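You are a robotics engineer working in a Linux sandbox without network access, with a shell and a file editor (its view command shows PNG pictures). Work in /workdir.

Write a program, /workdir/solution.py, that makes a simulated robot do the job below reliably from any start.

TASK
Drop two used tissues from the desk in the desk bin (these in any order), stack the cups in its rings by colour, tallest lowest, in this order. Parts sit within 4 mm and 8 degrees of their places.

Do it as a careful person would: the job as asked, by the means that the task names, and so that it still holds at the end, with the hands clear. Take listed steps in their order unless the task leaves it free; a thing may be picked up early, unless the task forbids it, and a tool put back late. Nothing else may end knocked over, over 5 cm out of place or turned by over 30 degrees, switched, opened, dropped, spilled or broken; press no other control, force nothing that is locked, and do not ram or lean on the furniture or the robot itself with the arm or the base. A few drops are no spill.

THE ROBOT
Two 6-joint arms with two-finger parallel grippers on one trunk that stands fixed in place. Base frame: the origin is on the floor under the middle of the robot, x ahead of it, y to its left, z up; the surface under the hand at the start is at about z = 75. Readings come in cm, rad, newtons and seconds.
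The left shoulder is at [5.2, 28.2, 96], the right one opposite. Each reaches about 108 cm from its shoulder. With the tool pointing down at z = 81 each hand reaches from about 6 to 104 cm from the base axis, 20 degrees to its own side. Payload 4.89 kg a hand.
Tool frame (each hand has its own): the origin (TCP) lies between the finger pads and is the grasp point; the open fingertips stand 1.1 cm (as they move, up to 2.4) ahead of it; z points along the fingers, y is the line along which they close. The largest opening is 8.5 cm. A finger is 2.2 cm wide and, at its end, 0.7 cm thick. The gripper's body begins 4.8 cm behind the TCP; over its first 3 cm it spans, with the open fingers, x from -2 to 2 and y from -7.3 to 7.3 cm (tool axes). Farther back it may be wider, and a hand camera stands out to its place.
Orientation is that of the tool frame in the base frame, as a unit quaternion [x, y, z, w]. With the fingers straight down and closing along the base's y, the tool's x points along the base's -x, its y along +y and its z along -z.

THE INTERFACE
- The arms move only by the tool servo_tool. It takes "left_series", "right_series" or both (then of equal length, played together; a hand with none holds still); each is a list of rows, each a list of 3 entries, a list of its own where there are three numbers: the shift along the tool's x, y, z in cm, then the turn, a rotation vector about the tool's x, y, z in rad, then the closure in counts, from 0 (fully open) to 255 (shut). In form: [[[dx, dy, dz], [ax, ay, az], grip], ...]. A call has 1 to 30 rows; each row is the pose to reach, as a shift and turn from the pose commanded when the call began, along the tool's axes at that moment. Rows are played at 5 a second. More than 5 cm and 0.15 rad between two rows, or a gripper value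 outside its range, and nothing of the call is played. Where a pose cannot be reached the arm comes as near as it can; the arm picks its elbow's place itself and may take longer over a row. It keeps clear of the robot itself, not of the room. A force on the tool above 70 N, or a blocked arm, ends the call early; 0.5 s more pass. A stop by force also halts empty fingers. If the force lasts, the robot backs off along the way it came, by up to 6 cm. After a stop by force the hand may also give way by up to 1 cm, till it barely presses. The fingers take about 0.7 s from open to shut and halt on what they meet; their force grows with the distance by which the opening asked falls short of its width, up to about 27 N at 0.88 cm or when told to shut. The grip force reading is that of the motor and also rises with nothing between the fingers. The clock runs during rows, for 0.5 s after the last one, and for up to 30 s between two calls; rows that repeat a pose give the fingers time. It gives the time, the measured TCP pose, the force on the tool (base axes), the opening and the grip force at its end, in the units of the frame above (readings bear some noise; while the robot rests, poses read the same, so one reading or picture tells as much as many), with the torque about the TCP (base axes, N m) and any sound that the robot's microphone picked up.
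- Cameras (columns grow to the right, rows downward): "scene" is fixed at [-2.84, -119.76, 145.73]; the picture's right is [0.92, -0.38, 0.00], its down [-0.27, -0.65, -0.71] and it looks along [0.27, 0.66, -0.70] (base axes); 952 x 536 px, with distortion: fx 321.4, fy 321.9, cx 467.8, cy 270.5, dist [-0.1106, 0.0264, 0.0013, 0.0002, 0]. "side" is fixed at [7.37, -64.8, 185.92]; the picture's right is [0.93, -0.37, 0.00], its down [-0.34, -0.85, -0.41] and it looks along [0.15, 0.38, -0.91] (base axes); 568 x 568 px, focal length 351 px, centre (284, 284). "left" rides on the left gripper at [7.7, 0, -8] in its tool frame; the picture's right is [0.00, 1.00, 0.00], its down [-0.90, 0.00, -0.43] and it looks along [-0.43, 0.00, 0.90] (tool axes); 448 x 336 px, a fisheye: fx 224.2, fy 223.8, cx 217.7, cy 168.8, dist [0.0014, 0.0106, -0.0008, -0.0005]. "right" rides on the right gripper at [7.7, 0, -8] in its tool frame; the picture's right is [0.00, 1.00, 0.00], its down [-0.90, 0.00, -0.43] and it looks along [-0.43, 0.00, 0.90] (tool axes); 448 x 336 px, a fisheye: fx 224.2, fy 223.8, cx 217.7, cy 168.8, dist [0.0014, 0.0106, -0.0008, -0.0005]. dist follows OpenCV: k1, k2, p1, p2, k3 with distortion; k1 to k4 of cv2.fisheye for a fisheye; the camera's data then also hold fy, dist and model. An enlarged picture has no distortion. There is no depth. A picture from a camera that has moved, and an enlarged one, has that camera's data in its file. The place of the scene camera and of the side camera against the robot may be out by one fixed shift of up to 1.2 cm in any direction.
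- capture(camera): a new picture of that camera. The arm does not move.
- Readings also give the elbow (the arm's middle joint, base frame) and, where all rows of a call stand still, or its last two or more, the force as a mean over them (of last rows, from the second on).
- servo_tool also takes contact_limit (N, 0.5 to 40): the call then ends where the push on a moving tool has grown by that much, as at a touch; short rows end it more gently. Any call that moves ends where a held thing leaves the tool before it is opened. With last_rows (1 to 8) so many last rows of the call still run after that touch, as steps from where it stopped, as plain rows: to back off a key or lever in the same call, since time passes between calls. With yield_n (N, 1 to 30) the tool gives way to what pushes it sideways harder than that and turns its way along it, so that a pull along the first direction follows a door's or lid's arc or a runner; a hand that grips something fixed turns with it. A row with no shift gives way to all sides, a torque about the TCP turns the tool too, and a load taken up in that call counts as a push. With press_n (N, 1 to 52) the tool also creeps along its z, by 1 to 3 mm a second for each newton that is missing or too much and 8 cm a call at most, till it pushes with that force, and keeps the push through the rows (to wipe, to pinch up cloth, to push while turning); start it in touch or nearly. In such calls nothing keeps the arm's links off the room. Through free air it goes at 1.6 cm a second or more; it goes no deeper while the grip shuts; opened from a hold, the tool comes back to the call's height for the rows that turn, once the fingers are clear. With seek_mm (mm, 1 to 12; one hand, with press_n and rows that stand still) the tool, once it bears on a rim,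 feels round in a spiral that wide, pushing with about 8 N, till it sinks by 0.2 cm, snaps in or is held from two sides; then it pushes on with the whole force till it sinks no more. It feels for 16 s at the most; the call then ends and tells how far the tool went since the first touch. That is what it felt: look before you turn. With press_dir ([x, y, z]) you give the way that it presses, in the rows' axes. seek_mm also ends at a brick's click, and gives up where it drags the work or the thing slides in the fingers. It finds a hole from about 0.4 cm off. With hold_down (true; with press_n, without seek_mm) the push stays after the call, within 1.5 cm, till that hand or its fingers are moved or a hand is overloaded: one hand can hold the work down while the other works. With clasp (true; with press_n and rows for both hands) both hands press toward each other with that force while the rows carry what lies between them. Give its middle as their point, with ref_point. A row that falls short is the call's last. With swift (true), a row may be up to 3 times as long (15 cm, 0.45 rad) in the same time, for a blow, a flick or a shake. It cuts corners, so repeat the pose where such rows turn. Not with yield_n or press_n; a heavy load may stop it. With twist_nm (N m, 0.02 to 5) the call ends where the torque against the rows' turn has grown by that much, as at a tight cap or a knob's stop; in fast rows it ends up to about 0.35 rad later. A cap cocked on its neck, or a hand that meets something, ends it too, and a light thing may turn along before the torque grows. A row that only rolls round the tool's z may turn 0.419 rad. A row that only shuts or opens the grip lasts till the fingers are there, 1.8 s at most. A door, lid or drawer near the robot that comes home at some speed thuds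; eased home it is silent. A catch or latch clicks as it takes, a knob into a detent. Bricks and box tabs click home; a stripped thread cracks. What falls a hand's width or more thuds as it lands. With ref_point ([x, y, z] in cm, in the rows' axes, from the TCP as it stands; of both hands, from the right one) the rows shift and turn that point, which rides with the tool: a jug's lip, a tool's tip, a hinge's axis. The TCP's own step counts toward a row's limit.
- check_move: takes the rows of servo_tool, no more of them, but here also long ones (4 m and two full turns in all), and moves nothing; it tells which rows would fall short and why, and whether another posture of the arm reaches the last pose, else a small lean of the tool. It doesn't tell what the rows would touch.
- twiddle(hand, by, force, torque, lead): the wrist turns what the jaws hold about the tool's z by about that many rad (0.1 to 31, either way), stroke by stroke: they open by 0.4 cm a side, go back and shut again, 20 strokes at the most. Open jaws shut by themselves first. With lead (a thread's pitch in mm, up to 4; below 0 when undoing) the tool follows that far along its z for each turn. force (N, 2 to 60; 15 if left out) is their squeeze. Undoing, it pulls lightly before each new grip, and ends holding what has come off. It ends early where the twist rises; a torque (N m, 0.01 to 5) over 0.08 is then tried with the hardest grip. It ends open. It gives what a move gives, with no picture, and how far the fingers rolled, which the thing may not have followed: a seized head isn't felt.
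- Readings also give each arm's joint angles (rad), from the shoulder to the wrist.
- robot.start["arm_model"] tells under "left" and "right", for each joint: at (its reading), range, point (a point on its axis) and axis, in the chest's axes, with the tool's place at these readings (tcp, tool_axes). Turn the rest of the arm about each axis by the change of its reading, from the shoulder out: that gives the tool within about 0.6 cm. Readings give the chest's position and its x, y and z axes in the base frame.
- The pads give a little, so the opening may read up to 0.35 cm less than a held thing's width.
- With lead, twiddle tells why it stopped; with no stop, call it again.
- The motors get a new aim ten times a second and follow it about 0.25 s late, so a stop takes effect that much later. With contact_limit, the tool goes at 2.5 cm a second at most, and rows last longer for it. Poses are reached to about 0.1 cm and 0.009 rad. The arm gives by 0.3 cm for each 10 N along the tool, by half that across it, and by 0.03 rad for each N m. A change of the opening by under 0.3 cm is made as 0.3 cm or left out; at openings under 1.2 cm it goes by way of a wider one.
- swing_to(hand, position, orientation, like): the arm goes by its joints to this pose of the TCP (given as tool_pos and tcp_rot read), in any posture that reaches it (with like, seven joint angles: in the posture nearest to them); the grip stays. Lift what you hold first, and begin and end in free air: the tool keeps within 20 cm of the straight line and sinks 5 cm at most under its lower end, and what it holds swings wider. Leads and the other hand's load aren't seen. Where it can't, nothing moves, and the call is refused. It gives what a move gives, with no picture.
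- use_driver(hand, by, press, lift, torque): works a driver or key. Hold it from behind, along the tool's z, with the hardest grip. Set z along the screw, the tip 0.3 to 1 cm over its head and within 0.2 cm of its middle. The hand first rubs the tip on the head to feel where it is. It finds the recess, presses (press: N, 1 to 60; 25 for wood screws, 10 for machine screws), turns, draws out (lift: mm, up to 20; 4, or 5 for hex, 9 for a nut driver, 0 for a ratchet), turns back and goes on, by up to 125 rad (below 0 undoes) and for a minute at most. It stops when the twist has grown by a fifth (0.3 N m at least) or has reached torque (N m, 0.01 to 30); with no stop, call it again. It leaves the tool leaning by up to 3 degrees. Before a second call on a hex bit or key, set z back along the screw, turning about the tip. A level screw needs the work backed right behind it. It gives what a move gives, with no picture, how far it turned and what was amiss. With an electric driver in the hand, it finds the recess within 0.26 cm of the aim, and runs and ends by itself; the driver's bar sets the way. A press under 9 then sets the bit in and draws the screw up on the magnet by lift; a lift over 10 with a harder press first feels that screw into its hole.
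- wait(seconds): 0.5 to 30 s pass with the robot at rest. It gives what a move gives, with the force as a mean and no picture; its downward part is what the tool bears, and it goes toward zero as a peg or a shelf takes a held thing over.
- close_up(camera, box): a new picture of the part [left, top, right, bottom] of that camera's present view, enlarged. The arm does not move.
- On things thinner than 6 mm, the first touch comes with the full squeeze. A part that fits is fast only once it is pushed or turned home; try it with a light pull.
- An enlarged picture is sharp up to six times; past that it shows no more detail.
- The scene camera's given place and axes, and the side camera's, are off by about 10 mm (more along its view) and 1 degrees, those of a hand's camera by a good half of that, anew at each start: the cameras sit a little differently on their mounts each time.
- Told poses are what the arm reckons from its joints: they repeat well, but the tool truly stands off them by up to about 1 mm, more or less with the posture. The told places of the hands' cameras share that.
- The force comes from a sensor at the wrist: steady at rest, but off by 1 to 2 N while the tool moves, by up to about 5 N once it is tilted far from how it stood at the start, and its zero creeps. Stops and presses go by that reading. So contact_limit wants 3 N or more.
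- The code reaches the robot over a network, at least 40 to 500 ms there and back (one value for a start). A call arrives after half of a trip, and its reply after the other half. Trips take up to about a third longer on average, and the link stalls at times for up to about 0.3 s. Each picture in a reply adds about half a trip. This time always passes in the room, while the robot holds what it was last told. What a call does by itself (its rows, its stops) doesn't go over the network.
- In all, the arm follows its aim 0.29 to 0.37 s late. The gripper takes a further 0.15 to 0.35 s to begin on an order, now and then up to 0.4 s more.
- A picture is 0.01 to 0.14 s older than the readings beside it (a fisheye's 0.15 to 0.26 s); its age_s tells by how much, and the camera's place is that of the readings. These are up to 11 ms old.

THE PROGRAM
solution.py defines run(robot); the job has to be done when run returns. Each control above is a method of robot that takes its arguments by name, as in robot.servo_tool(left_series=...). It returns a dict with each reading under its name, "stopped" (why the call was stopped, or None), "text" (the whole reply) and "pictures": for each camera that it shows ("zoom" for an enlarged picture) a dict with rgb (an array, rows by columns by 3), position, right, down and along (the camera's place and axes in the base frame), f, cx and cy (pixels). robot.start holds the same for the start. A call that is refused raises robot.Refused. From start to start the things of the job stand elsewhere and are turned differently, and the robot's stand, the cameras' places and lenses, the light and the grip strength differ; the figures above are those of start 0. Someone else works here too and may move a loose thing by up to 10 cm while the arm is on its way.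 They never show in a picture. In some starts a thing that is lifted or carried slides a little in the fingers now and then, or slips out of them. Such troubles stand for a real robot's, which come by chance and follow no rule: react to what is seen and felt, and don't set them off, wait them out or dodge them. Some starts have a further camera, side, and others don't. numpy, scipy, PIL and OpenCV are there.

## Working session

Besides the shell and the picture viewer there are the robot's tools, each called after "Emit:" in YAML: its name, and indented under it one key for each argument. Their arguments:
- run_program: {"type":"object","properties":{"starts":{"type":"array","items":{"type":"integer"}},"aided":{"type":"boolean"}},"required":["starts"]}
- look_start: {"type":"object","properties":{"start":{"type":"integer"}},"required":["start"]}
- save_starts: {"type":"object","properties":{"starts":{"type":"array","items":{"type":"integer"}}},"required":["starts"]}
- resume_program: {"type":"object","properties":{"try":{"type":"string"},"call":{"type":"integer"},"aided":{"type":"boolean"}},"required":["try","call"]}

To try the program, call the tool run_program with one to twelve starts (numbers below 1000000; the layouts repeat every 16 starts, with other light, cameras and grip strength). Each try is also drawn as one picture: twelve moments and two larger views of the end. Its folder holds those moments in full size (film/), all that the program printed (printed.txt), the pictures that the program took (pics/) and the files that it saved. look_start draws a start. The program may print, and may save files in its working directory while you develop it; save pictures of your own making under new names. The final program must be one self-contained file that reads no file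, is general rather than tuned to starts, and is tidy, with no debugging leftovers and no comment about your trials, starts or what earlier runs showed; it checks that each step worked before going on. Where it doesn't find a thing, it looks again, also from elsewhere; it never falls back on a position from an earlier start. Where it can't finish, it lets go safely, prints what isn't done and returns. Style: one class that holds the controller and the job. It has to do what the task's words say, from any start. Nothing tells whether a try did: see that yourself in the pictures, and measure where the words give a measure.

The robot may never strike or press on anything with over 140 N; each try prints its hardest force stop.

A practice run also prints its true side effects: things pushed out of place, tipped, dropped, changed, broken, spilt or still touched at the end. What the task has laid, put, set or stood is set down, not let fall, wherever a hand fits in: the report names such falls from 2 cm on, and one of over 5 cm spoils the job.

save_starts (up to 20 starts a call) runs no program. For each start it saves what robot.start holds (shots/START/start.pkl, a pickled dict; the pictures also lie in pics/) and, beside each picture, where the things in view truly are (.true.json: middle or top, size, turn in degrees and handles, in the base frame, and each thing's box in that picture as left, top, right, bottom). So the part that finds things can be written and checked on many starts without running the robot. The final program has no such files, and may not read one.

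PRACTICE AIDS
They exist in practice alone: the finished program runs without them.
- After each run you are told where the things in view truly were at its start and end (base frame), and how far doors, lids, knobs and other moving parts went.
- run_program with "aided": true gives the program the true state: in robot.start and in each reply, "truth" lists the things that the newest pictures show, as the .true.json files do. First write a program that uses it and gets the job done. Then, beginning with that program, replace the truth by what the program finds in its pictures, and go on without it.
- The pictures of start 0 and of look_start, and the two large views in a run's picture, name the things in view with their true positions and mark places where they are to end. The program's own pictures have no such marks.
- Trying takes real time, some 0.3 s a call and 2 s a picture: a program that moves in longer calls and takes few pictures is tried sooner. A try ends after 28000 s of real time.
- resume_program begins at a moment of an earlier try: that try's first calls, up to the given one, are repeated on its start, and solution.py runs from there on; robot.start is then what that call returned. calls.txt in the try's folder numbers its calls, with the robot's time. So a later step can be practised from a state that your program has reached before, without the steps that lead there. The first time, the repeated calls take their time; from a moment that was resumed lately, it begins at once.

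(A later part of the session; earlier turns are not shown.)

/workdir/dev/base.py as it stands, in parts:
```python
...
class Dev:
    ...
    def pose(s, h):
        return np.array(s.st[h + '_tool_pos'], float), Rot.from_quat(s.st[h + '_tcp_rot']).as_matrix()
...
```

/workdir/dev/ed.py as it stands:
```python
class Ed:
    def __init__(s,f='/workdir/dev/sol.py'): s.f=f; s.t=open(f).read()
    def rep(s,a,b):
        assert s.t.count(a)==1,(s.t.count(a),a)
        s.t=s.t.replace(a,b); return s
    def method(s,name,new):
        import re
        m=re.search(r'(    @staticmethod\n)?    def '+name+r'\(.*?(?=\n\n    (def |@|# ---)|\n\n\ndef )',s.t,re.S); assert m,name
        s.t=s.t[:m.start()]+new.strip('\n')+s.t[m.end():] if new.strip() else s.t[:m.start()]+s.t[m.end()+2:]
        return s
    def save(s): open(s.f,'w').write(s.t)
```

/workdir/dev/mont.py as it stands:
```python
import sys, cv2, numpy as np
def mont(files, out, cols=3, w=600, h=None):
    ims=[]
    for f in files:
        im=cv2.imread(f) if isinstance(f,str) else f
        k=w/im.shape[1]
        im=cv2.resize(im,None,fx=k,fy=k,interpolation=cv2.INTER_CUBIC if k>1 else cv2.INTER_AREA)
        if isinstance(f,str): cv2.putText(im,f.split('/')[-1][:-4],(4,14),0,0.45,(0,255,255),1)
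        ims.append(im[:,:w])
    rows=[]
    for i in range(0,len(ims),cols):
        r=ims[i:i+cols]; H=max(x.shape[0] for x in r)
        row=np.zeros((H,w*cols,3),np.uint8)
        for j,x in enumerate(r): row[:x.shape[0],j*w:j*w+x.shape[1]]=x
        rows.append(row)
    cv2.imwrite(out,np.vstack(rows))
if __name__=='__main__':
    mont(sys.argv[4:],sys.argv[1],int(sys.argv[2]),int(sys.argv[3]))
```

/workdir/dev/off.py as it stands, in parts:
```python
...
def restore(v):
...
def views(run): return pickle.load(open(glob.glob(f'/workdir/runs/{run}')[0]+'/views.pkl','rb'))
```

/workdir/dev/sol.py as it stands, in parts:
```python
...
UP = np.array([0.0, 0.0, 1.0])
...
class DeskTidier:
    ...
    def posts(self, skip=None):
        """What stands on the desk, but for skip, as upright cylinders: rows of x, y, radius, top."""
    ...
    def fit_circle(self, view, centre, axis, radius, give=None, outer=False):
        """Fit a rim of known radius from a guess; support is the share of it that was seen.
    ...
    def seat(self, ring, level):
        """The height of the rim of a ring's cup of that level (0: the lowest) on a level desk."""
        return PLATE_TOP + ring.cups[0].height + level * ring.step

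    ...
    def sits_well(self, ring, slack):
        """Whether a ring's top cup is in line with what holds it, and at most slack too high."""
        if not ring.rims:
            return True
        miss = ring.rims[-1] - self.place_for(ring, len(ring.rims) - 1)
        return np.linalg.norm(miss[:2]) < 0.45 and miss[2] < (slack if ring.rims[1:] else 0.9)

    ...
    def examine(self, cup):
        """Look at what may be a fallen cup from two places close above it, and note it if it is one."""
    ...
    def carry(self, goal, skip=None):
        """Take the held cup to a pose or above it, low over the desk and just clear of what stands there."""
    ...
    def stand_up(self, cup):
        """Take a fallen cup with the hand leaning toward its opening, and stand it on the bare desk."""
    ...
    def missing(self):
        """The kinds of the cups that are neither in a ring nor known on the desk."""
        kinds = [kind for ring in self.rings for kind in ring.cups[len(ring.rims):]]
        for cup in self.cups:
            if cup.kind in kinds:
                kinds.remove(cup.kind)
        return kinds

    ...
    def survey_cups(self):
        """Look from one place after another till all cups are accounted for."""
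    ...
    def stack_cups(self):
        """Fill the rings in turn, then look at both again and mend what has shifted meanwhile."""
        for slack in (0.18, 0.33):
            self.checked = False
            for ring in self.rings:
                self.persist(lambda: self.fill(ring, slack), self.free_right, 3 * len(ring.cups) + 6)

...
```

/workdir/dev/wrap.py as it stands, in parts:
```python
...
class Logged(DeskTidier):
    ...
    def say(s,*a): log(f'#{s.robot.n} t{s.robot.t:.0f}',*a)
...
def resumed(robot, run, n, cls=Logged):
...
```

```bash
cd /workdir; sed -n 850,1260p dev/sol.py
```

```text
        arm = self.left
        self.grip(arm, 0)
        for _ in range(4):
            pose = self.pinch_pose(spot)
            if not self.travel(arm, self.at_height(pose, 96.0)):
                raise RuntimeError('the left hand does not get over a tissue')
            near = [p for p in self.find_tissues(self.look(arm)) if np.linalg.norm(p - spot) < 13]
            if not near:
                raise RuntimeError('a tissue is no longer where it was')
            spot = min(near, key=lambda p: np.linalg.norm(p - spot))
            if np.linalg.norm(spot - pose[:2]) < 2.0:
                break
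        else:
            raise RuntimeError('a tissue does not lie still')
        self.move(arm, self.at_height(pose, max(BOX_TOP, pose[2]) + 3.5), step=2.0)
        view = self.look(arm)
        if self.is_tissue(self.sample(view, view.tint, self.grid(pose, 2.0, 0.3, DESK + 1.5))).mean() < 0.6:
            raise RuntimeError('a tissue is no longer under the hand')
        self.move(arm, pose, **GENTLY)
        self.grip(arm, 255, rows=5)
        self.move(arm, self.at_height(pose, TRAVEL), step=2.0)
        if not self.holds_tissue():
            raise RuntimeError('the fingers did not get the tissue')

    def drop_tissue(self, shift):
        """Lower the held tissue into the box, shift cm from its middle, and let it go."""
        arm = self.left
        self.travel(arm, self.overhead(self.bin.centre, TRAVEL + 6, 0.0))
        box = self.find_box(self.look(arm), self.bin.centre, 12.0)
        if box is not None:
            turned = (box.yaw - self.bin.yaw + np.pi / 4) % (np.pi / 2) - np.pi / 4
            self.place_bin(box.centre, self.bin.yaw + turned)
        pose = np.r_[self.bin.centre + (0, shift), BOX_TOP - 1.0, 0, 0, 0]
        if not self.travel(arm, self.at_height(pose, TRAVEL)):
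            raise RuntimeError('the left hand does not get over the bin')
        if not self.holds_tissue():
            raise RuntimeError('the tissue slipped out of the fingers')
        self.move(arm, self.at_height(pose, BOX_TOP + 5), step=1.5)
        self.move(arm, pose, **GENTLY)
        self.grip(arm, 60, rows=5)
        self.rise(arm)

    def clear_tissue(self):
        """Drop one more tissue in the bin. Tells whether none was left on the desk."""
        arm = self.left
        if not self.checked:
            self.find_bin(arm, TISSUE_VANTAGES)
            self.checked = True
        for vantage in TISSUE_VANTAGES[:1 if self.dropped >= 2 else None]:
            tissues = self.find_tissues(self.overview(arm, vantage))
            if tissues:
                self.pick_tissue(tissues[self.setbacks // 2 % len(tissues)])
                self.drop_tissue(1.5 if self.dropped else -1.5)
                self.dropped += 1
                return False
        return True

    def free_left(self):
        """After a setback: lift the open hand clear."""
        self.grip(self.left, 0, rows=4)
        self.rise(self.left)

    # ------------------------------------------------------------------ the cups

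    def see_held(self, view):
        """Measure the held cup's rim in the tool frame; a cup that is gone is a setback."""
        arm, held = self.right, self.held
        guesses = []
        for pitch in (0.0, 0.17, -0.17, 0.35, -0.35, 0.55, -0.55):
            axes = arm.axes @ Rotation.from_rotvec([0, pitch, 0]).as_matrix()
            guesses += [(arm.pose[:3] + axes @ (held.centre - slide * held.axis), axes @ held.axis)
                        for slide in (0.0, 0.8, -0.8, 1.6, -1.6)]
        rim = self.best_rim(view, guesses, held.kind.radius, held.give)
        if rim is None or np.linalg.norm(rim.centre - arm.pose[:3]) > 2.8:
            self.held = None
            raise RuntimeError(f'the {held.kind.name} slipped out of the fingers')
        shift, tip = (rim.centre - arm.pose[:3]) @ arm.axes - held.centre, rim.axis @ arm.axes - held.axis
        trust = 1.0 if np.linalg.norm(shift - held.kind.height * tip) > 0.35 else 0.5
        held.centre, held.axis = held.centre + trust * shift, held.axis + trust * tip

    def upright(self, centre, yaw):
        """The pose that holds the held cup upright with the middle of its rim at centre."""
        pose = np.r_[centre, yaw, self.turn(self.held.axis, -UP)[:2]]
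        pose[:3] -= self.attitude(pose) @ self.held.centre
        return pose

    def carry(self, goal, skip=None):
        """Take the held cup to a pose or above it, low over the desk and just clear of what stands there."""
        arm, held, posts = self.right, self.held, self.posts(skip)
        for _ in range(6):
            outline = np.vstack([self.outline(arm.opening)] + [
                held.centre - down * held.axis + held.kind.radius * self.spokes(held.axis, 16)
                for down in (0, held.kind.height)])
            path = np.array([self.inboard(arm, pose) for pose in self.route(arm.pose, goal, posts)])
            least = np.array([self.headroom(pose, outline, posts) for pose in path])
            least[[0, -1]] = np.maximum(least[[0, -1]], (arm.pose[2], goal[2]))
            steps = np.arange(len(path))
            path[:, 2] = (least - 2.0 * (abs(steps[:, None] - steps).clip(1) - 1)).max(1)
            arrived = self.move(arm, *path[:-1:2], path[-1])
            view = self.look(arm)
            self.see_held(view)
            if arrived:
                return view
        raise RuntimeError('the right hand does not get to where the cup should go')

    def room_for(self, kind, poses, skip=None):
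        """The best of some poses for fingers that open and close round a kind of cup, or None."""
        return self.choose(self.right, poses, (8.5 - kind.approach / 30, 2 * kind.radius - 0.5), skip)

    def approach(self, cup, pose):
        """Bring the open fingers to a pose round a cup's rim, following the rim on the way down."""
        arm, kind = self.right, cup.kind
        grasp = pose[:3] - cup.centre
        self.grip(arm, kind.approach)
        if not self.travel(arm, self.at_height(pose, max(pose[2] + 9, 0 if cup.fallen else 94.0))):
            raise RuntimeError(f'the right hand does not get over the {kind.name}')
        for over, shift in ((4.0, 1.4), (0.0, 0.6), (None, 0.6)):
            view = self.look(arm)
            rim = self.tilted_rim(view, cup) if cup.fallen else self.fit_circle(view, cup.centre, UP, kind.radius)
            if rim is None or rim.support < 0.45 or np.linalg.norm(rim.centre - cup.centre) > shift:
                raise RuntimeError(f'the {kind.name} is no longer where it was')
            cup.centre, cup.axis = rim.centre, rim.axis
            if over is not None:
                pose[:3] = cup.centre + grasp + over * UP
                if not self.move(arm, pose, **(dict(step=1.5) if over else GENTLY)):
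                    raise RuntimeError(f'the fingers do not get round the {kind.name}')

    def close_on(self, kind):
        """Close gently on a cup, and wait till the fingers have come to rest on its springy rim."""
        arm, openings = self.right, []
        for counts in kind.squeeze:
            self.grip(arm, counts)
        for _ in range(10):
            openings.append(arm.opening)
            if len(openings) >= 3 and np.ptp(openings[-3:]) < 0.12:
                return
            self.note(self.robot.wait(seconds=0.5))
        raise RuntimeError(f'the fingers do not come to rest on the {kind.name}')

    def take(self, cup, home):
        """Take hold of the cup between the fingers; home is where it may be stood on the desk.

        How far the fingers bend the rim in is found here, while the cup is still where it was seen.
        """
        arm, kind = self.right, cup.kind
        self.close_on(kind)
        self.cups = [other for other in self.cups if other is not cup]
        view, misses = self.look(arm), {0.25: 1.0}
        for give in np.arange(0.1, 0.41, 0.02):
            rim = self.fit_circle(view, cup.centre, cup.axis, kind.radius, give)
            if rim:
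                foot = rim.centre - cup.centre - kind.height * (rim.axis - cup.axis)
                misses[give] = abs(foot @ np.cross(cup.axis, arm.axes[:, 1]))
        self.held = Record(kind=kind, centre=(cup.centre - arm.pose[:3]) @ arm.axes, axis=cup.axis @ arm.axes,
                           give=min(misses, key=misses.get), home=home)
        self.see_held(view)

    def aim(self, view, ring):
        """Where a ring, or the top cup in it, shows past the held cup."""
        z, radius = (ring.rims[-1][2], ring.cups[0].radius) if ring.rims else (ring.top, ring.radius)
        edge = self.fit_circle(view, np.r_[ring.centre, z], UP, radius, outer=not ring.rims)
        if edge and edge.support > 0.3 and abs(edge.centre[2] - z) < 1.8:
            spot = self.at_level(view, edge.centre, z)[:2]
            if np.linalg.norm(spot - ring.centre) < 0.8:
                return spot
        raise RuntimeError(f'the {ring.colour} ring is not as it was')

    def set_down(self, centre, ring=None):
        """Stand the held cup with its rim at centre, in a ring or on the desk, and let go once it is there."""
        arm, kind = self.right, self.held.kind
        pose = self.room_for(kind, [self.upright(centre, yaw) for yaw in self.yaws(arm, centre)], ring)
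        if pose is None:
            raise RuntimeError(f'there is no room to set the {kind.name} down')
        hover = (ring.rims[-1][2] if ring.rims else ring.top) + 3.5 if ring else DESK + 2.3
        for _ in range(3):
            view = self.carry(self.upright(np.r_[centre[:2], hover + kind.height], pose[3]), ring)
            if ring:
                centre[:2] = self.aim(view, ring)
            pose = self.upright(centre, pose[3])
            self.move(arm, self.at_height(pose, arm.pose[2]), step=1.0)
            self.move(arm, pose, **GENTLY)
            self.see_held(self.look(arm))
            miss = arm.pose[:3] + arm.axes @ self.held.centre - centre
            if (np.linalg.norm(miss[:2]) < (0.5 if ring else 1.5) and miss[2] < 1.2
                    and (arm.axes @ self.held.axis)[2] > 0.99):
                return self.let_go(kind)
            self.move(arm, self.at_height(arm.pose, pose[2] + hover + kind.height - centre[2]), step=1.0)
        raise RuntimeError(f'the {kind.name} does not go down into its place')

    def let_go(self, kind):
        arm = self.right
        self.grip(arm, kind.release, rows=4)
        self.held = None
        self.move(arm, self.at_height(arm.pose, arm.pose[2] + 6), step=1.0)

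    def pose_over(self, cup, skip):
        """The best pose for the fingers round the rim of a standing cup."""
        point = cup.centre - cup.kind.depth * UP
        pose = self.room_for(cup.kind, [np.r_[point, yaw, 0, lean] for lean in LEANS
                                        for yaw in self.yaws(self.right, point)], skip)
        if pose is None:
            raise RuntimeError(f'there is no room to take the {cup.kind.name}')
        return pose

    def stack(self, cup, ring):
        """Take a standing cup and put it in a ring, or push it lightly into the top cup there."""
        level = len(ring.rims)
        self.approach(cup, self.pose_over(cup, cup))
        self.take(cup, cup.centre[:2])
        self.set_down(self.place_for(ring, level) - (PUSH if level else -0.1) * UP, ring)
        self.inspect(ring, self.right.pose[3])
        if len(ring.rims) != level + 1:
            raise RuntimeError(f'the {cup.kind.name} did not stay in its ring')

    def reseat(self, ring):
        """Ease out a top cup that sits high or askew, turn it a little and push it home again."""
        arm, level = self.right, len(ring.rims) - 1
        cup = Record(kind=ring.cups[level], centre=ring.rims[-1], axis=UP, fallen=False)
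        place, twist = self.place_for(ring, level), 0.2
        ring.twists += 1
        self.approach(cup, self.pose_over(cup, ring) - (0, 0, 0, twist / 2, 0, 0))
        self.take(cup, None)
        self.move(arm, self.at_height(arm.pose, arm.pose[2] + 1.3),
                  self.upright(self.at_height(place, cup.centre[2] + 1.3), arm.pose[3] + twist), step=0.5)
        self.see_held(self.look(arm))
        self.move(arm, self.upright(place - PUSH * UP, arm.pose[3]), **GENTLY)
        self.let_go(cup.kind)
        self.inspect(ring, arm.pose[3])

    def lying_grasps(self, cup, sides, leans):
        """Poses round a lying cup's rim. Side pi has the camera toward the opening, side 0 toward the base."""
        point = cup.centre - 0.4 * cup.axis
        low, high = self.yaws(self.right, point)[[0, -1]]
        yaws = (cup.heading + np.array(sides) - low) % (2 * np.pi) + low
        return [np.r_[point, yaw, 0, lean] for yaw in yaws[yaws < high] for lean in leans]

    def stand_up(self, cup):
        """Take a fallen cup with the hand leaning toward its opening, and stand it on the bare desk."""
        arm = self.right
        if self.spare is None:
            raise RuntimeError('there is no bare spot on the desk')
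        sides = np.arange(0, 6.2, np.pi if cup.axis[2] < 0.98 else np.pi / 12)
        poses = self.lying_grasps(cup, sides, SLANTS)
        facing = [cup.axis @ self.attitude(pose) for pose in poses]
        pose = self.room_for(cup.kind, [pose for pose, (x, _, z) in zip(poses, facing)
                                        if -0.3 < np.arctan2(x, -z) < 1.06], cup)
        if pose is None:
            return self.turn_round(cup)
        self.approach(cup, pose)
        self.take(cup, self.spare)
        self.move(arm, self.at_height(arm.pose, max(TRAVEL - 2, arm.pose[2] + 9)), step=1.5)
        self.move(arm, self.upright(arm.pose[:3], arm.pose[3]))
        self.see_held(self.look(arm))
        self.set_down(np.r_[self.spare, DESK + cup.kind.height])

    def turn_round(self, cup):
        """Take a lying cup from above and lay it on the bare desk so that a leaning hand gets at it."""
        arm, kind = self.right, cup.kind
        pose = self.room_for(kind, self.lying_grasps(cup, [0, np.pi], (0, 0.25, -0.25)), cup)
        if pose is None:
            return self.roll_free(cup)
        side, slants = pose[3] - cup.heading, []
        for heading in np.arange(0, 2 * np.pi, 0.2):
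            axis = np.array([np.cos(heading), np.sin(heading), 0])
            laid = Record(heading=heading, axis=axis,
                          centre=np.r_[self.spare, DESK + kind.radius + 0.4] + axis * kind.height / 2)
            if self.lying_grasps(laid, [side], [0]):
                slants += self.lying_grasps(laid, [np.pi], SLANTS[:1])
        slant = self.room_for(kind, slants, cup)
        if slant is None:
            raise RuntimeError(f'there is no room to lay the {kind.name} down')
        low = self.yaws(arm, slant)[0]
        goal = np.r_[slant[:3], (slant[3] - np.pi + side - low) % (2 * np.pi) + low, pose[4:]]
        self.grip(arm, kind.approach)
        if not (self.travel(arm, self.at_height(pose, pose[2] + 6)) and self.move(arm, pose, **GENTLY)):
            raise RuntimeError(f'the fingers do not get round the fallen {kind.name}')
        self.close_on(kind)
        clear = self.posts(cup)[:, 3].max() + kind.height + 2
        for stop in (self.at_height(pose, clear), self.at_height(goal, clear), self.at_height(goal, goal[2] + 4)):
            self.move(arm, stop, step=2.0) or self.move(arm, stop, step=2.0)
        self.move(arm, goal, **GENTLY)
        self.let_go(kind)

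    def roll_free(self, cup):
        """Roll a fallen cup that the fingers do not get round away from what hems it in."""
        arm, kind, posts = self.right, cup.kind, self.posts(cup)
        middle, radius = cup.centre - cup.axis * kind.height / 2, (kind.radius + kind.foot) / 2
        across = np.array([-np.sin(cup.heading), np.cos(cup.heading), 0])
        way = max((across, -across), key=lambda way: min(
            self.beside(np.array([middle, cup.centre]) + 6 * way, posts).min(), self.inset(middle + 6 * way) - 3))
        for behind in (radius + 1.6, radius, radius - 1.4):
            point = middle - behind * way + (radius / 2 + 2.4) * UP
            pose = self.choose(arm, [np.r_[point, yaw, 0, 0] for yaw in self.yaws(arm, point)], (0.0,), cup)
            if pose is not None:
                self.grip(arm, 255)
                if self.travel(arm, self.at_height(pose, pose[2] + radius + 3)):
                    self.move(arm, pose, **GENTLY)
                    self.move(arm, arm.pose + np.r_[(behind - radius + 2.5) * way, 0, 0, 0], **GENTLY)
                self.rise(arm)
                return self.grip(arm, 0)
        raise RuntimeError(f'there is no room to get at the fallen {kind.name}')

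    def missing(self):
        """The kinds of the cups that are neither in a ring nor known on the desk."""
        kinds = [kind for ring in self.rings for kind in ring.cups[len(ring.rims):]]
        for cup in self.cups:
            if cup.kind in kinds:
                kinds.remove(cup.kind)
        return kinds

    def note_standing(self, view):
        self.cups += [cup for cup in self.scan_cups(view)
                      if all(np.linalg.norm((cup.centre - other.centre)[:2]) > 4 for other in self.cups)]

    def survey_cups(self):
        """Look from one place after another till all cups are accounted for."""
        self.cups, views, examined = [], [], []
        for vantage in self.vantages(CUP_VANTAGE):
            views.append(self.overview(self.right, vantage))
            self.note_standing(views[-1])
            kinds = {kind.colour: kind for kind in reversed(self.missing())}.values()
            for cup in [cup for kind in kinds for cup in self.spot_fallen(views[-1], kind)]:
                if cup.kind in self.missing() and all(np.linalg.norm(cup.middle - p) > 3 for p in examined):
                    examined.append(cup.middle)
                    self.examine(cup)
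            if not self.missing():
                break
        self.spare = self.bare_spot(views[0])

    def fill(self, ring, slack):
        """Do the next thing toward a full, well seated stack in a ring. Tells whether none was left to do."""
        if not self.calibrated:
            self.calibrate()
        if not (self.measured and self.checked):
            self.measure_bin()
            self.checked = True
        if not self.sits_well(ring, slack) and ring.twists < 2 * len(ring.cups):
            self.reseat(ring)
        elif len(ring.rims) < len(ring.cups):
            self.survey_cups()
            kind = ring.cups[len(ring.rims)]
            cups = [cup for cup in self.cups if cup.kind is kind]
            if not cups:
                raise RuntimeError(f'no {kind.name} is to be seen')
            cup = min(cups, key=lambda cup: (not cup.fallen, np.linalg.norm(cup.centre[:2] - self.bin.centre)))
            if cup.fallen:
                self.stand_up(cup)
            else:
                self.stack(cup, ring)
        else:
            return True
        return False

    def free_right(self):
        """After a setback: stand a held cup on the desk and lift the open hand clear."""
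        arm = self.right
        if self.held is not None and self.held.home is not None:
            with suppress(RuntimeError):
                self.set_down(np.r_[self.held.home, DESK + self.held.kind.height])
        self.held = None
        self.grip(arm, BROWN['approach'] if arm.counts > WHITE['squeeze'][-1] else 0, rows=4)
        self.rise(arm)

    # ------------------------------------------------------------------ the job

    @staticmethod
    def report(setback):
        print(f'Setback: {setback}.')

    def persist(self, step, recover, tries):
        """Repeat a step till it tells that nothing is left to do. Tells whether it came to that."""
        for _ in range(tries):
            if self.knocks >= 3:
                break
            try:
                if step():
                    return True
            except (RuntimeError, self.robot.Refused) as setback:
                self.report(setback)
                self.setbacks, self.checked = self.setbacks + 1, False
                with suppress(RuntimeError, self.robot.Refused):
                    recover()
        return False

    def tidy_tissues(self):
        self.persist(lambda: self.travel(self.right, np.r_[CUP_VANTAGE, OVERVIEW, 0, 0, 0]), self.free_right, 2)
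        return self.persist(self.clear_tissue, self.free_left, 10) and self.dropped >= 2

    def stack_cups(self):
        """Fill the rings in turn, then look at both again and mend what has shifted meanwhile."""
        for slack in (0.18, 0.33):
            self.checked = False
            for ring in self.rings:
                self.persist(lambda: self.fill(ring, slack), self.free_right, 3 * len(ring.cups) + 6)

    def run(self):
        undone = [] if self.tidy_tissues() else ['the tissues are not both known to be in the bin']
        self.persist(lambda: self.travel(self.left, PARKED), self.free_left, 2)
        self.stack_cups()
        for ring in self.rings:
            if len(ring.rims) < len(ring.cups):
                undone.append(f'the {ring.colour} ring holds {len(ring.rims)} of its {len(ring.cups)} cups')
            elif not self.sits_well(ring, 0.4):
                undone.append(f'the top {ring.colour} cup is not fully seated')
        with suppress(RuntimeError, self.robot.Refused):
            self.rise(self.right, OVERVIEW)
        print('Not done: ' + '; '.join(undone) + '.' if undone else 'Done.')


def run(robot):
    DeskTidier(robot).run()
```

```bash
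cd /workdir; cat dev/wrap.py; cat dev/off.py; cat dev/t1.py; cat dev/lg.sh; awk '$1+0>=0' runs/024_start27/log.txt | grep -n "" | sed -n 1,5p | cut -c1-200
```

```text
import sys; sys.path.insert(0,'/workdir/dev')
import pickle, time, traceback, numpy as np
import sol
from sol import *
np.set_printoptions(suppress=True, linewidth=200, precision=2)
def log(*a): open('log.txt','a').write(' '.join(str(x) for x in a)+'\n')
class Spy:
    def __init__(s, r): s.r=r; s.start=r.start; s.Refused=r.Refused; s.n=0; s.t=r.start.get('t',0); s.truth=r.start.get('truth',[]); s.st=dict(r.start); s.snaps=[]
    def __getattr__(s, name):
        def f(**kw):
            s.n+=1
            try: rep=getattr(s.r,name)(**kw)
            except Exception as e: log('REFUSED',name,e); raise
            if name=='capture':
                s.truth=rep.get('truth',[]); s.pic=rep['pictures'][kw['camera']]
            if 't' in rep: s.t=rep['t']; s.st=rep
            if name=='servo_tool':
                extra=[l[:150] for l in rep['text'].split('\n') if not l.startswith(('t:','left_','right_','chest','left joints','right joints','truth','hardest','stops so far'))]
                extra=[l[:90] for l in extra]
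                if extra and extra!=s.__dict__.get('last'): s.last=extra; log('   #',s.n,'t',s.t,extra)
            return rep
        return f
class Logged(DeskTidier):
    def __init__(s, robot):
        super().__init__(Spy(robot)); s.views=[]
    def say(s,*a): log(f'#{s.robot.n} t{s.robot.t:.0f}',*a)
    def report(s,e): s.say('SETBACK',e)
    def true(s,word,near):
        T=[t for t in s.robot.truth if word in t['name']]
        return min(T,key=lambda t:np.linalg.norm(np.array(t['centre'])-near)) if T else None
    def look(s,arm):
        v=super().look(arm)
        s.views.append(dict(n=s.robot.n,cam=arm.name,pic=s.robot.pic,pose=arm.pose.copy(),axes=arm.axes.copy(),mount=arm.mount.copy(),wood=arm.wood,truth=[t for t in s.robot.truth if any(w in t['name'] for w in ('cup','tissue','bin'))],by=[f.name for f in traceback.extract_stack()[-4:-1] if 'sol' in f.filename][-1:],held=s.held and Record(**vars(s.held)),bin=s.bin,desk=(s.front,s.left.edge,s.right.edge),cups=[Record(**vars(c)) for c in s.cups],rings=[Record(**vars(r)) for r in s.rings]))
        return v
    def map_desk(s,v): super().map_desk(v); s.say('desk',s.front,v.arm.edge)
    def calibrate(s):
        super().calibrate(); s.say('mount',s.right.mount[:3],np.degrees(s.right.mount[3:]))
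    def place_bin(s,c,yaw):
        super().place_bin(c,yaw); t=s.true('desk bin',0)
        if t:
            a=np.radians(t['yaw']); s.say('bin err',c-np.array(t['centre'][:2])+4.4*np.array([np.cos(a),np.sin(a)]),round((np.degrees(yaw)-t['yaw']+180)%360-180,1))
    def find_tissues(s,v,*a):
        r=super().find_tissues(v,*a); s.say('tissues',np.array(r).round(1).tolist(),'true',[t['centre'] for t in s.robot.truth if 'tissue' in t['name']]); return r
    def see_held(s,v):
        super().see_held(v); h=s.held; a=s.right; c=a.pose[:3]+a.axes@h.centre; n=a.axes@h.axis; mid=c-n*(h.kind.height-.12)/2; t=s.true('cup',mid)
        s.say('  held',h.centre,np.degrees(h.axis[:2]).round(1),'z',round(a.pose[2],1),'open',a.opening,a.squeeze,*(('err',mid-t['centre'],'tilt',round(np.degrees(np.arccos(n[2])),1),t['tilt']) if t else ()))
    def choose(s,arm,poses,openings,skip=None,**k):
        p=super().choose(arm,poses,openings,skip,**k)
        if p is not None: s.say('  pose',p[:3].round(1),np.degrees(p[3:]).round(),'gap',round(s.clearance(p,np.vstack([s.outline(o) for o in openings]),s.posts(skip)),2))
        return p
    def take(s,cup,spot): s.say('TAKE',cup.kind.name,cup.centre); super().take(cup,spot); s.say('  give',round(s.held.give,2))
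    def aim(s,v,r): p=super().aim(v,r); s.say('  aim',p-r.centre); return p
    def spot_fallen(s,v,k): c=super().spot_fallen(v,k); s.say('  spot',k.name,[(k.middle.round(1).tolist(),round(float(k.support),2)) for k in c],[(t['centre'],t['tilt']) for t in s.robot.truth if 'cup' in t['name'] and t['tilt']>10]); return c
    def measure_fallen(s,v,c):
        c=super().measure_fallen(v,c)
        if c: m=c.centre-c.axis*c.kind.height/2; t=s.true('cup',m); s.say('  lying',m,'head',round(np.degrees(c.heading)%360),'tilt',round(np.degrees(np.arccos(c.axis[2]))),round(c.support,2),*(('err',m-t['centre'],t['tilt']) if t else ()))
        else: s.say('  lying None')
        return c
    def turn_round(s,c): s.say('TURN ROUND',s.spare); return super().turn_round(c)
    def reseat(s,r): s.say('RESEAT',r.colour,r.rims[-1]-s.place_for(r,len(r.rims)-1)); return super().reseat(r)
    def roll_free(s,c): s.say('ROLL FREE'); return super().roll_free(c)
    def stand_up(s,c): s.say('STAND UP',s.spare); return super().stand_up(c)
    def read_ring(s,v,r):
        p=super().read_ring(v,r); s.say('  ring',r.colour,'level',len(r.rims),p-r.centre,r.rims and round(r.rims[-1][2],2)); return p
    def run(s):
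        t0=time.process_time()
        try: super().run()
        except Exception: log(traceback.format_exc()); print('CRASH')
        s.say('END cpu',round(time.process_time()-t0)); pickle.dump(s.views,open('views.pkl','wb'))

class Dropper(Logged):
    """practice only: lets cups fall on purpose, to exercise the recovery"""
    tip=True
    def tidy_tissues(s): s.rng=np.random.default_rng(int(abs(s.robot.start['left_tool_pos'][0]*100+s.robot.start['right_tool_pos'][1]*1000))); s.done=set(); return True
    def set_down(s,centre,ring=None):
        key=ring and (ring.colour,len(ring.rims))
        if ring and key not in s.done and key!=('brown',2):
            s.done.add(key); arm=s.right; f=s.rng.uniform(0,.7) if s.tip else s.rng.uniform(.5,1.05); kind=s.held.kind
            xy=arm.pose[:2]*(1-f)+ring.centre*f
            if s.tip:
                xy=s.spare*(1-f)+ring.centre*f
                while s.over_box(xy,7) or s.inset(xy)<6: xy=xy*.9+s.spare*.1
                s.move(arm,s.at_height(arm.pose,100.),step=2); s.move(arm,np.r_[xy,100,s.rng.uniform(-2,2),0,.8*s.rng.choice([-1,1])]); s.move(arm,s.at_height(arm.pose,DESK+kind.height+8))
            else: s.carry(np.r_[xy+s.rng.normal(0,.5,2),max(ring.rims[-1][2] if ring.rims else 0,ring.top)*(f>.85)+3.5+kind.height,arm.pose[3:]],ring)
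            s.say('DROP',kind.name,arm.pose[:3]); s.grip(arm,0,rows=5); s.held=None; raise RuntimeError('dropped on purpose')
        return super().set_down(centre,ring)

def resumed(robot, run, n, cls=Logged):
    V=[v for v in pickle.load(open(f'/workdir/runs/{run}/views.pkl','rb')) if v['n']<=n]
    J=cls(robot); v=V[-1]
    for w in V:
        a=getattr(J,w['cam']); a.mount=w['mount']; a.wood=w['wood']
    a=getattr(J,v['cam']); a.pose=v['pose'].copy(); J.note(robot.start)
    J.held=v['held']; J.bin=v['bin']; (J.front,J.left.edge,J.right.edge)=v['desk']; J.cups=v['cups']
    K={k.name:k for k in (TALL,SHORT,COFFEE)}
    for r,o in zip(J.rings,v['rings']): r.centre,r.rims=o.centre,o.rims
    for c in J.cups+[J.held]*bool(J.held): c.kind=K[c.kind.name]
    J.calibrated=J.measured=J.checked=v['cam']=='right'
    return J
import sys; sys.path.insert(0,'/workdir/dev')
import pickle, glob, json, time, numpy as np, cv2
import sol
from sol import *
from mont import mont
class Fake:
    def __init__(s, st): s.start = st
def load(run, tag, cam='right'):
    return pickle.load(open(glob.glob(f'{run}/snap*_{cam}_{tag}.pkl')[0], 'rb'))
def view(J, snap):
    arm = getattr(J, snap['cam']); J.note(snap['st']); return J.make_view(arm, snap['pic'])
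np.set_printoptions(suppress=True,linewidth=200,precision=2)
ST=pickle.load(open('/workdir/shots/0/start.pkl','rb'))
def restore(v):
    J=DeskTidier(Fake(ST)); arm=getattr(J,v['cam']); arm.pose=v['pose'].copy(); arm.axes=v['axes']; arm.mount=v['mount']; arm.wood=v['wood']
    J.held=v['held'] and Record(**vars(v['held'])); J.bin=v['bin']; (J.front,J.left.edge,J.right.edge)=v['desk'] if isinstance(v['desk'],tuple) else (None,)*3; J.rings=v['rings']; J.cups=v.get('cups',[])
    K={k.name:k for k in (TALL,SHORT,COFFEE)}
    for r,R in zip(J.rings,RINGS):
        r.cups=R['cups']
        if not hasattr(r,'rims'): r.rims=[r.rim.centre] if r.rim else []
    for c in J.cups+[J.held]*bool(J.held): c.kind=K[c.kind.name]
    return J,J.make_view(arm,v['pic'])
def pix(J,view,P):
    place,axes=J.camera(view); l=(np.asarray(P)-place)@axes; r=np.hypot(l[...,0],l[...,1])+1e-9; a=np.arctan2(r,l[...,2])
    return view.middle+view.focal*l[...,:2]*(a*np.polyval([*view.lens[::-1],1],a*a)/r)[...,None]
def draw(J,view,sets,k=3,box=None):
    im=cv2.resize(view.rgb[...,::-1].astype(np.uint8),None,fx=k,fy=k,interpolation=cv2.INTER_CUBIC)
    for P,col in sets:
        for p in pix(J,view,P).reshape(-1,2): cv2.circle(im,tuple(int(round(x)) for x in (p+.5)*k-.5),1,col,-1)
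    return im if box is None else im[box[1]*k:box[3]*k,box[0]*k:box[2]*k]
def views(run): return pickle.load(open(glob.glob(f'/workdir/runs/{run}')[0]+'/views.pkl','rb'))
from off import *
import sys
run=sys.argv[1]; ns=[int(a) for a in sys.argv[2:]]
V={v['n']:v for v in views(run)}
out=[np.asarray(V[n]['pic']['rgb'])[...,::-1].copy() for n in ns]
for im,n in zip(out,ns): cv2.putText(im,str(n),(5,20),0,.7,(0,255,255),2)
while len(out)%3: out.append(out[0]*0)
cv2.imwrite('/workdir/v/a.png',np.vstack([np.hstack(out[i:i+3]) for i in range(0,len(out),3)]))
#!/bin/bash
grep -v "  held\|bin err\|  ring\|give\|  aim\|mount\|desk \|thud\|on purpose\|tissues \[" /workdir/runs/$1/log.txt | sed 's/np.float64//g; s/  */ /g' | cut -c1-${2:-130}
1:#3 t5 desk 34.02 51.52
2:#5 t9 bin err [-0.22 -0.28] 0.0
3:#7 t13 tissues [[46.5, 23.0], [49.0, 39.0]] true [[49.0, 39.4, 76.1], [47.6, 22.3, 76.7]]
4:#9 t15   pose [46.5 23.  77.6] [-57.   0.   0.] gap 2.82
5:#12 t20 tissues [[47.0, 22.5], [49.5, 38.2]] true [[49.0, 39.4, 76.1], [47.6, 22.3, 76.7]]
```

```bash
cd /workdir; grep -E "^ *#? ?#?(1[3-8][0-9]) " runs/024_start27/log.txt | sed 's/  */ /g' | cut -c1-200; echo; grep -E "^ *#? ?#?(2[2-7][0-9]) " runs/024_start28/log.txt | sed 's/  */ /g' | cut -c1-200
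```

```text
#132 t227 ring white level 2 [ 0.12 -0. ] 89.75
#135 t230 pose [ 45. -29. 81.2] [-2. 0. 0.] gap 7.13
#143 t243 TAKE coffee cup [ 45.1 -28.94 80.91]
#148 t248 held [0.08 0.04 0.09] [0.1 0.3] z 81.0 open 5.74 0.9 err [-0.23 0.09 0.05] tilt 0.5 0
#148 t248 give 0.24
#149 t248 pose [ 42.9 -10.5 81.9] [-60. -0. 0.] gap 0.41
#151 t252 held [0.1 0.02 0.06] [ 0. -0.] z 89.3 open 5.74 0.8 err [-0.09 0.1 0.04] tilt 0.7 1
#151 t252 aim [0.04 0.01]
#154 t258 held [0.12 0.01 0.06] [ 0.1 -0. ] z 81.8 open 5.74 0.1 err [-0.11 0.17 0.1 ] tilt 0.3 0
#159 t266 ring brown level 1 [ 0.03 -0.07] 81.64
#161 t269 spot coffee cup [([58.1, -38.0], 0.46)] []
#166 t275 pose [ 57.1 -37.4 80.9] [2. 0. 0.] gap 5.01
#174 t287 TAKE coffee cup [ 57.01 -37.37 80.89]
 # 176 t 290.4 ['stopped in row 2 (right hand): the held thing left the tool; the commanded pose is now the']
#180 t294 held [0.03 0.07 0.1 ] [0.2 0.6] z 81.0 open 5.74 0.6 err [-0.19 0.06 0.01] tilt 0.5 0
#180 t294 give 0.22
#181 t294 pose [ 43. -10.5 83.7] [49. -1. 0.] gap 1.09
#183 t299 held [-0.09 0.13 0.27] [-9. 1.4] z 91.1 open 5.74 1.0 err [-0.1 0.11 -0.03] tilt 9.1 9
#183 t299 SETBACK the brown ring is not as it was
#184 t299 pose [ 56.9 -37.5 81.1] [20. -1. -9.] gap 4.97
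#186 t304 held [-0.06 0.12 0.23] [-8.9 1.8] z 83.6 open 5.74 1.1 err [-0.04 0.16 -0.05] tilt 0.7 0
#189 t307 held [-0.04 0.12 0.22] [-8.9 2. ] z 81.1 open 5.74 1.1 err [-0.12 0.06 0.01] tilt 0.5 0

#221 t366 held [0.13 0.1 0.95] [1.5 1.1] z 90.9 open 7.07 6.1 err [ 0.05 -0. 0.05] tilt 1.5 1
 # 222 t 367.6 ['stopped in row 2 (right hand): the held thing left the tool; the commanded pose is now the']
#228 t376 ring white level 2 [ 0.01 -0.01] 89.84
#231 t380 pose [ 36.2 -17.9 81. ] [-39. 0. 0.] gap 1.48
#239 t392 TAKE coffee cup [ 36.2 -17.87 80.99]
#244 t398 held [0.01 0.03 0.09] [0.5 0. ] z 81.1 open 5.74 1.1 err [-0.09 0.07 0.14] tilt 0.4 0
#244 t398 give 0.24
#245 t398 pose [40.2 16. 81.9] [-47. -0. 0.] gap 0.27
#248 t407 held [0.01 0.05 0.09] [ 0.5 -0.2] z 89.5 open 5.77 0.6 err [-0.07 0.11 0.09] tilt 0.3 0
#248 t407 aim [ 0.02 -0.04]
#251 t412 held [0.04 0.06 0.08] [ 0.5 -0.2] z 81.9 open 5.77 1.0 err [-0.01 0.16 0.11] tilt 0.5 0
#256 t420 ring brown level 1 [ 0.15 -0.06] 81.75
#259 t424 pose [ 51.9 -29.3 81.2] [1. 0. 0.] gap 4.53
#267 t437 TAKE coffee cup [ 51.98 -29.3 80.96]
#272 t443 held [0.1 0.04 0.01] [0. 0.2] z 81.0 open 5.77 0.8 err [-0.04 0.04 0.1 ] tilt 0.6 0
#272 t443 give 0.18
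#273 t443 pose [40.4 16. 83.8] [62. -0. 0.] gap 1.13
#276 t451 held [0.04 0.06 0.04] [0.3 0. ] z 91.2 open 5.77 0.8 err [-0.05 -0.03 0.06] tilt 0.5 0
#276 t451 SETBACK the brown ring is not as it was
#277 t451 pose [ 52. -29.4 80.9] [ 7. -0. 0.] gap 5.09
```

```bash
cd /workdir/dev; python3 t1.py 024_start27 151 159 183 220 631 668; cat > /tmp/a.py <<'E'
from off import *
for run,n in (('024_start27',183),('024_start27',220),('024_start28',276),('024_start26',None),('024_start29',None)):
    V=views(run)
    for v in V:
        if (n and v['n']==n) or (n is None and v['by']==['carry'] and v['held'].kind.name=='coffee cup'):
            J,view=restore(v); ring=J.rings[1]
            z,radius=(ring.rims[-1][2],ring.cups[0].radius) if ring.rims else (ring.top,ring.radius)
            e=J.fit_circle(view,np.r_[ring.centre,z],UP,radius,outer=not ring.rims)
            print(run,v['n'],v['pose'],ring.centre,z,e and (e.centre,e.support),[(t['centre'],t['tilt']) for t in v['truth'] if 'coffee' in t['name']])
E
python3 /tmp/a.py 2>&1 | cut -c1-260 || true; cp /tmp/a.py a_.py; python3 a_.py | cut -c1-260
```

```text
Traceback (most recent call last):
  File "/tmp/a.py", line 1, in <module>
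    from off import *
ModuleNotFoundError: No module named 'off'
024_start27 183 [ 43.02 -10.48  91.08   0.85  -0.01   0.  ] [ 42.88 -10.43] 81.63748408221264 (array([ 42.49, -10.19,  81.9 ]), np.float64(0.16666666666666666)) [([42.7, -9.8, 79.7], 44), ([42.8, -10.8, 88.0], 9), ([53.9, -52.6, 78.0], 0)]
024_start27 220 [ 42.85 -10.55  91.21   0.86  -0.01  -0.  ] [ 42.88 -10.43] 81.63748408221264 (array([ 42.39, -10.03,  81.85]), np.float64(0.19444444444444445)) [([42.7, -9.9, 79.8], 46), ([42.9, -10.5, 88.2], 1), ([53.9, -52.6, 78.0], 0)]
024_start28 276 [40.51 16.07 91.18  1.09 -0.   -0.  ] [40.2  16.04] 81.75379604775851 None [([39.4, 15.8, 79.6], 36), ([40.5, 16.1, 88.2], 0), ([43.2, -37.9, 78.0], 0)]
024_start26 155 [31.74  8.91 95.6   0.65 -0.    0.  ] [31.83  8.94] 78.0 (array([31.69,  8.85, 78.78]), np.float64(0.625)) [([31.8, 9.0, 92.5], 0), ([52.1, -29.7, 78.0], 0), ([44.1, -39.8, 78.0], 0)]
024_start26 184 [31.74  8.91 95.55 -0.55 -0.01  0.01] [31.83  8.94] 81.88331120810503 (array([31.8 ,  8.96, 81.85]), np.float64(0.7222222222222222)) [([31.9, 9.0, 79.0], 1), ([31.8, 8.9, 92.5], 1), ([44.1, -39.8, 78.0], 0)]
024_start26 217 [31.94  8.94 95.44 -0.55  0.    0.  ] [31.83  8.94] 84.0512454561698 (array([31.79,  8.9 , 84.04]), np.float64(0.6944444444444444)) [([31.9, 8.9, 79.0], 1), ([31.9, 8.9, 81.2], 1), ([32.0, 8.9, 92.5], 0)]
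024_start29 148 [60.88 10.53 92.23 -0.29 -0.    0.  ] [60.82 10.51] 78.0 (array([60.73, 10.53, 78.64]), np.float64(0.7222222222222222)) [([60.8, 10.6, 89.1], 0), ([51.7, -23.7, 78.0], 0), ([40.9, -34.5, 78.0], 0)]
024_start29 176 [61.01 10.45 92.32 -0.48 -0.    0.01] [60.82 10.51] 82.12812734406734 (array([60.88, 10.48, 82.18]), np.float64(0.75)) [([60.8, 10.5, 79.2], 1), ([60.9, 10.5, 89.3], 0), ([40.9, -34.5, 78.0], 0)]
024_start29 226 [60.96 10.51 93.83 -0.5  -0.01  0.  ] [60.82 10.51] 84.32135952045013 (array([60.83, 10.48, 84.32]), np.float64(0.6527777777777778)) [([60.8, 10.5, 79.2], 1), ([60.7, 10.5, 81.4], 1), ([60.9, 10.6, 90.8], 0)]
```

View /workdir/v/a.png

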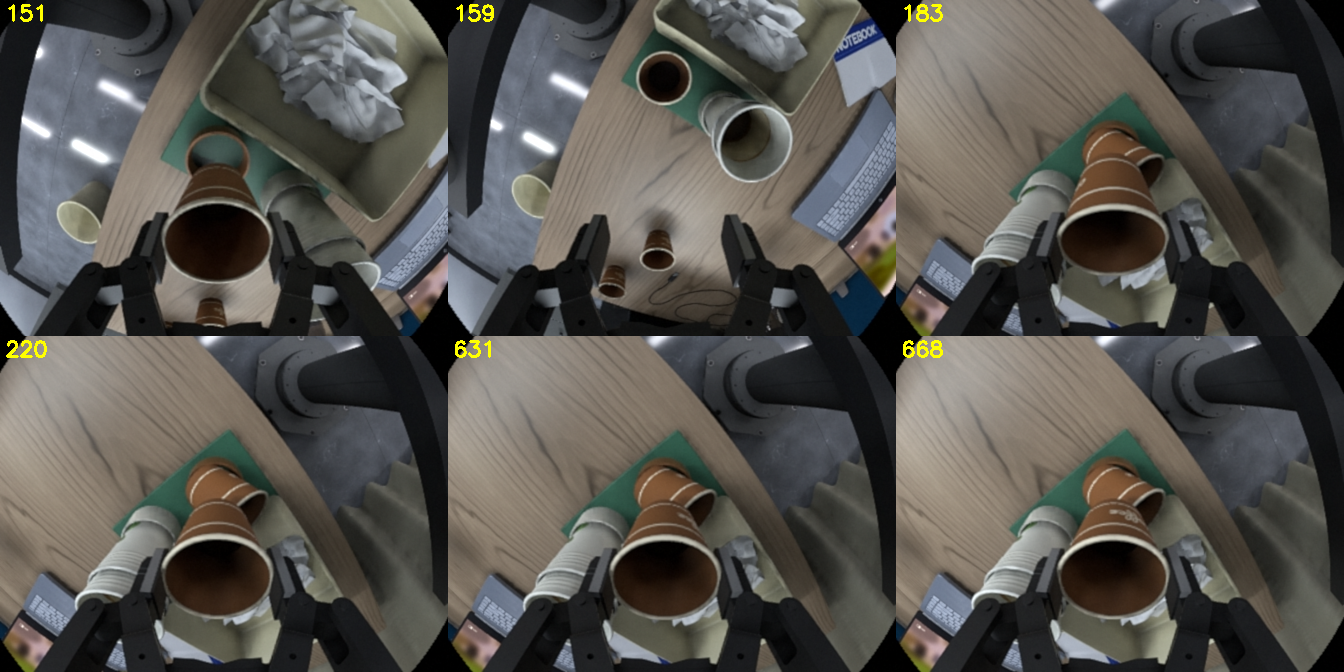

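```bash
cd /workdir/dev; cp sol.py sol_024.py; cat > e.py <<'E'
from ed import Ed
e=Ed()
e.rep('''    def carry(self, goal, skip=None):''','''    def carry(self, goal):''')
e.rep('''self.right, self.held, self.posts(skip)
        for _ in range(6):''','''self.right, self.held, self.posts()
        for _ in range(6):''')
e.rep('''hover + kind.height], pose[3]), ring)''','''hover + kind.height], pose[3]))''')
e.rep('''Record(centre=None, rims=[], twists=0, **ring)''','''Record(centre=None, rims=[], twists=0, blocked=False, **ring)''')
e.rep('''                              self.seat(ring, len(ring.rims)) + 3.5)
        if rims:''','''                              self.seat(ring, len(ring.rims)) + 3.5)
        ring.blocked = False
        if rims:''')
e.rep('''        raise RuntimeError(f'the {ring.colour} ring is not to be seen')''','''        ring.blocked = True
        raise RuntimeError(f'the {ring.colour} ring is not to be seen')''')
e.rep('''    def fill(self, ring, slack):''','''    def unblock(self, ring):
        """Take away the cup that lies crooked in or on a ring: a missing one, or else the ring's top cup."""
        def near():
            return [cup for cup in self.cups if cup.fallen and np.linalg.norm(cup.middle - ring.centre) < 9]

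        self.survey_cups()
        if not near():
            if not any(kind in ring.cups for kind in self.missing()):
                del ring.rims[-1:]
            self.examine(Record(kind=ring.cups[len(ring.rims)], middle=ring.centre, heading=0.0))
        if not near():
            raise RuntimeError(f'what hides the {ring.colour} ring is not to be made out')
        self.stand_up(near()[0])

    def fill(self, ring, slack):''')
e.rep('''        if not self.sits_well(ring, slack) and ring.twists''','''        if ring.blocked:
            self.unblock(ring)
        elif not self.sits_well(ring, slack) and ring.twists''')
e.rep('''        arm = self.right
        if self.spare is None:''','''        arm, self.checked = self.right, False
        if self.spare is None:''')
e.rep('''            elif not self.sits_well(ring, 0.4):''','''            elif ring.blocked or not self.sits_well(ring, 0.4):''')
e.save()
E
python3 e.py; sed -i 's/arm.pose\[3:\]\],ring)/arm.pose[3:]])/' wrap.py; grep -n "s.carry" wrap.py | cut -c1-200
cat > ../solution.py <<'E'
import sys; sys.path.insert(0,'/workdir/dev')
from wrap import *
def run(robot):
    J=resumed(robot,'024_start27',204)
    J.checked=False; J.held=None; J.right.counts=0
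    J.stack_cups(); J.say('END'); pickle.dump(J.views,open('views.pkl','wb'))
E
sed -n 186,206p ../runs/024_start27/calls.txt | cut -c1-100
```

```text
84:            else: s.carry(np.r_[xy+s.rng.normal(0,.5,2),max(ring.rims[-1][2] if ring.rims else 0,ring.top)*(f>.85)+3.5+kind.height,arm.pose[3:]])
186 303.9 s capture
187 305.2 s servo_tool
188 307.4 s servo_tool
189 307.4 s capture
190 309.4 s servo_tool
191 311.7 s servo_tool
192 313.6 s servo_tool
193 315.8 s servo_tool
194 320.1 s servo_tool
195 320.1 s capture
196 322.3 s servo_tool
197 322.4 s capture
198 325.3 s servo_tool
199 325.3 s capture
200 327.3 s servo_tool
201 327.4 s capture
202 330.4 s servo_tool
203 330.5 s capture
204 331.4 s check_move
205 332.9 s servo_tool
206 335.9 s servo_tool
```

```bash
cd /workdir; sed -i 's/204)/203)/' solution.py; cat solution.py
```

```text
import sys; sys.path.insert(0,'/workdir/dev')
from wrap import *
def run(robot):
    J=resumed(robot,'024_start27',203)
    J.checked=False; J.held=None; J.right.counts=0
    J.stack_cups(); J.say('END'); pickle.dump(J.views,open('views.pkl','wb'))
```

Emit:
resume_program:
  try: "024_start27"
  call: 203
  aided: true

```text
start 27: the program ran to its end; ended at 2114 s after 1050 calls; force stops 0; side effects: none; picture: runs/025_start27/film.png
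truly, at the start (base frame, cm): used tissue middle [49.0, 39.4, 76.1], its own corners [[43.3, 43.0, 79.3], [43.0, 32.5, 75.2], [56.3, 33.8, 78.4], [56.3, 47.1, 75.0]], 75% lying open; desk bin middle [48.5, 0.3, 79.6], turned -92.0 degrees; used tissue middle [47.6, 22.3, 76.7], its own corners [[39.4, 29.7, 75.0], [43.0, 20.9, 77.2], [53.2, 15.5, 78.1], [51.9, 25.0, 78.3]], 61% lying open; tall used paper cup middle [62.6, -23.8, 80.8], turned -161.0 degrees; short used paper cup middle [42.2, -40.4, 79.8], turned -174.0 degrees; used coffee cup middle [45.3, -29.0, 78.0], turned -112.0 degrees; used coffee cup middle [57.2, -37.5, 78.0], turned -107.0 degrees; used coffee cup middle [53.9, -52.6, 78.0], turned -108.0 degrees; bottle cap middle [85.5, -38.7, 94.0], turned -90.0 degrees; charging plug middle [66.5, -46.9, 75.4], turned 90.0 degrees; large notebook middle [72.5, 17.1, 75.2], turned -118.0 degrees; large notebook cover middle [73.7, 17.3, 75.5], turned to -0.0 degrees (shut 0.0, open 175.0); drinking bottle middle [85.5, -38.5, 84.5], turned -90.0 degrees
truly, at the end (base frame, cm): used tissue middle [48.3, 2.7, 77.2], its own corners [[38.8, 1.4, 76.2], [47.3, 1.6, 78.0], [57.8, 4.0, 79.5], [49.1, 4.3, 77.1]], 43% lying open; desk bin middle [48.5, 0.3, 79.6], turned -92.0 degrees; used tissue middle [47.6, 6.3, 78.5], its own corners [[41.4, 5.9, 78.8], [44.2, 1.0, 80.4], [54.1, 4.0, 81.8], [53.0, 12.7, 76.2]], 41% lying open; tall used paper cup middle [53.1, -10.9, 81.6], turned -103.0 degrees; short used paper cup middle [53.1, -10.9, 85.1], turned -171.0 degrees; used coffee cup middle [42.7, -9.8, 79.7], turned -177.0 degrees; used coffee cup middle [57.1, -37.4, 78.0], turned -89.0 degrees; used coffee cup middle [53.9, -52.6, 78.0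], turned -108.0 degrees; click pad middle [81.8, -2.7, 76.6], slid to -0.0 (shut 0.0, open 0.1); large notebook middle [72.5, 17.1, 75.2], turned -118.0 degrees; large notebook cover middle [73.7, 17.3, 75.5], turned to -0.0 degrees (shut 0.0, open 175.0); space key middle [86.9, -2.5, 76.6], slid to -0.0 (shut 0.0, open 0.1)
truly, parts that move: large notebook cover turns from 0 (shut) to 175 (open) degrees: -0 at the start, -0 to -0 on the way, -0 at the end; earbud case lid turns from 0 (shut) to 105 (open) degrees: -0 at the start, -0 to -0 on the way, -0 at the end; small notebook cover turns from 0 (shut) to 175 (open) degrees: -0 at the start, -0 to -0 on the way, -0 at the end; click pad slides from 0 (shut) to 1 (open) mm: -0 at the start, -0 to -0 on the way, -0 at the end; space key slides from 0 (shut) to 1 (open) mm: -0 at the start, -0 to -0 on the way, -0 at the end; shift key slides from 0 (shut) to 1 (open) mm: -0 at the start, -0 to -0 on the way, -0 at the end; wipes lid turns from 0 (shut) to 150 (open) degrees: 170 at the start, 170 to 170 on the way, 170 at the end; second shift key slides from 0 (shut) to 1 (open) mm: -0 at the start, -0 to -0 on the way, -0 at the end
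```

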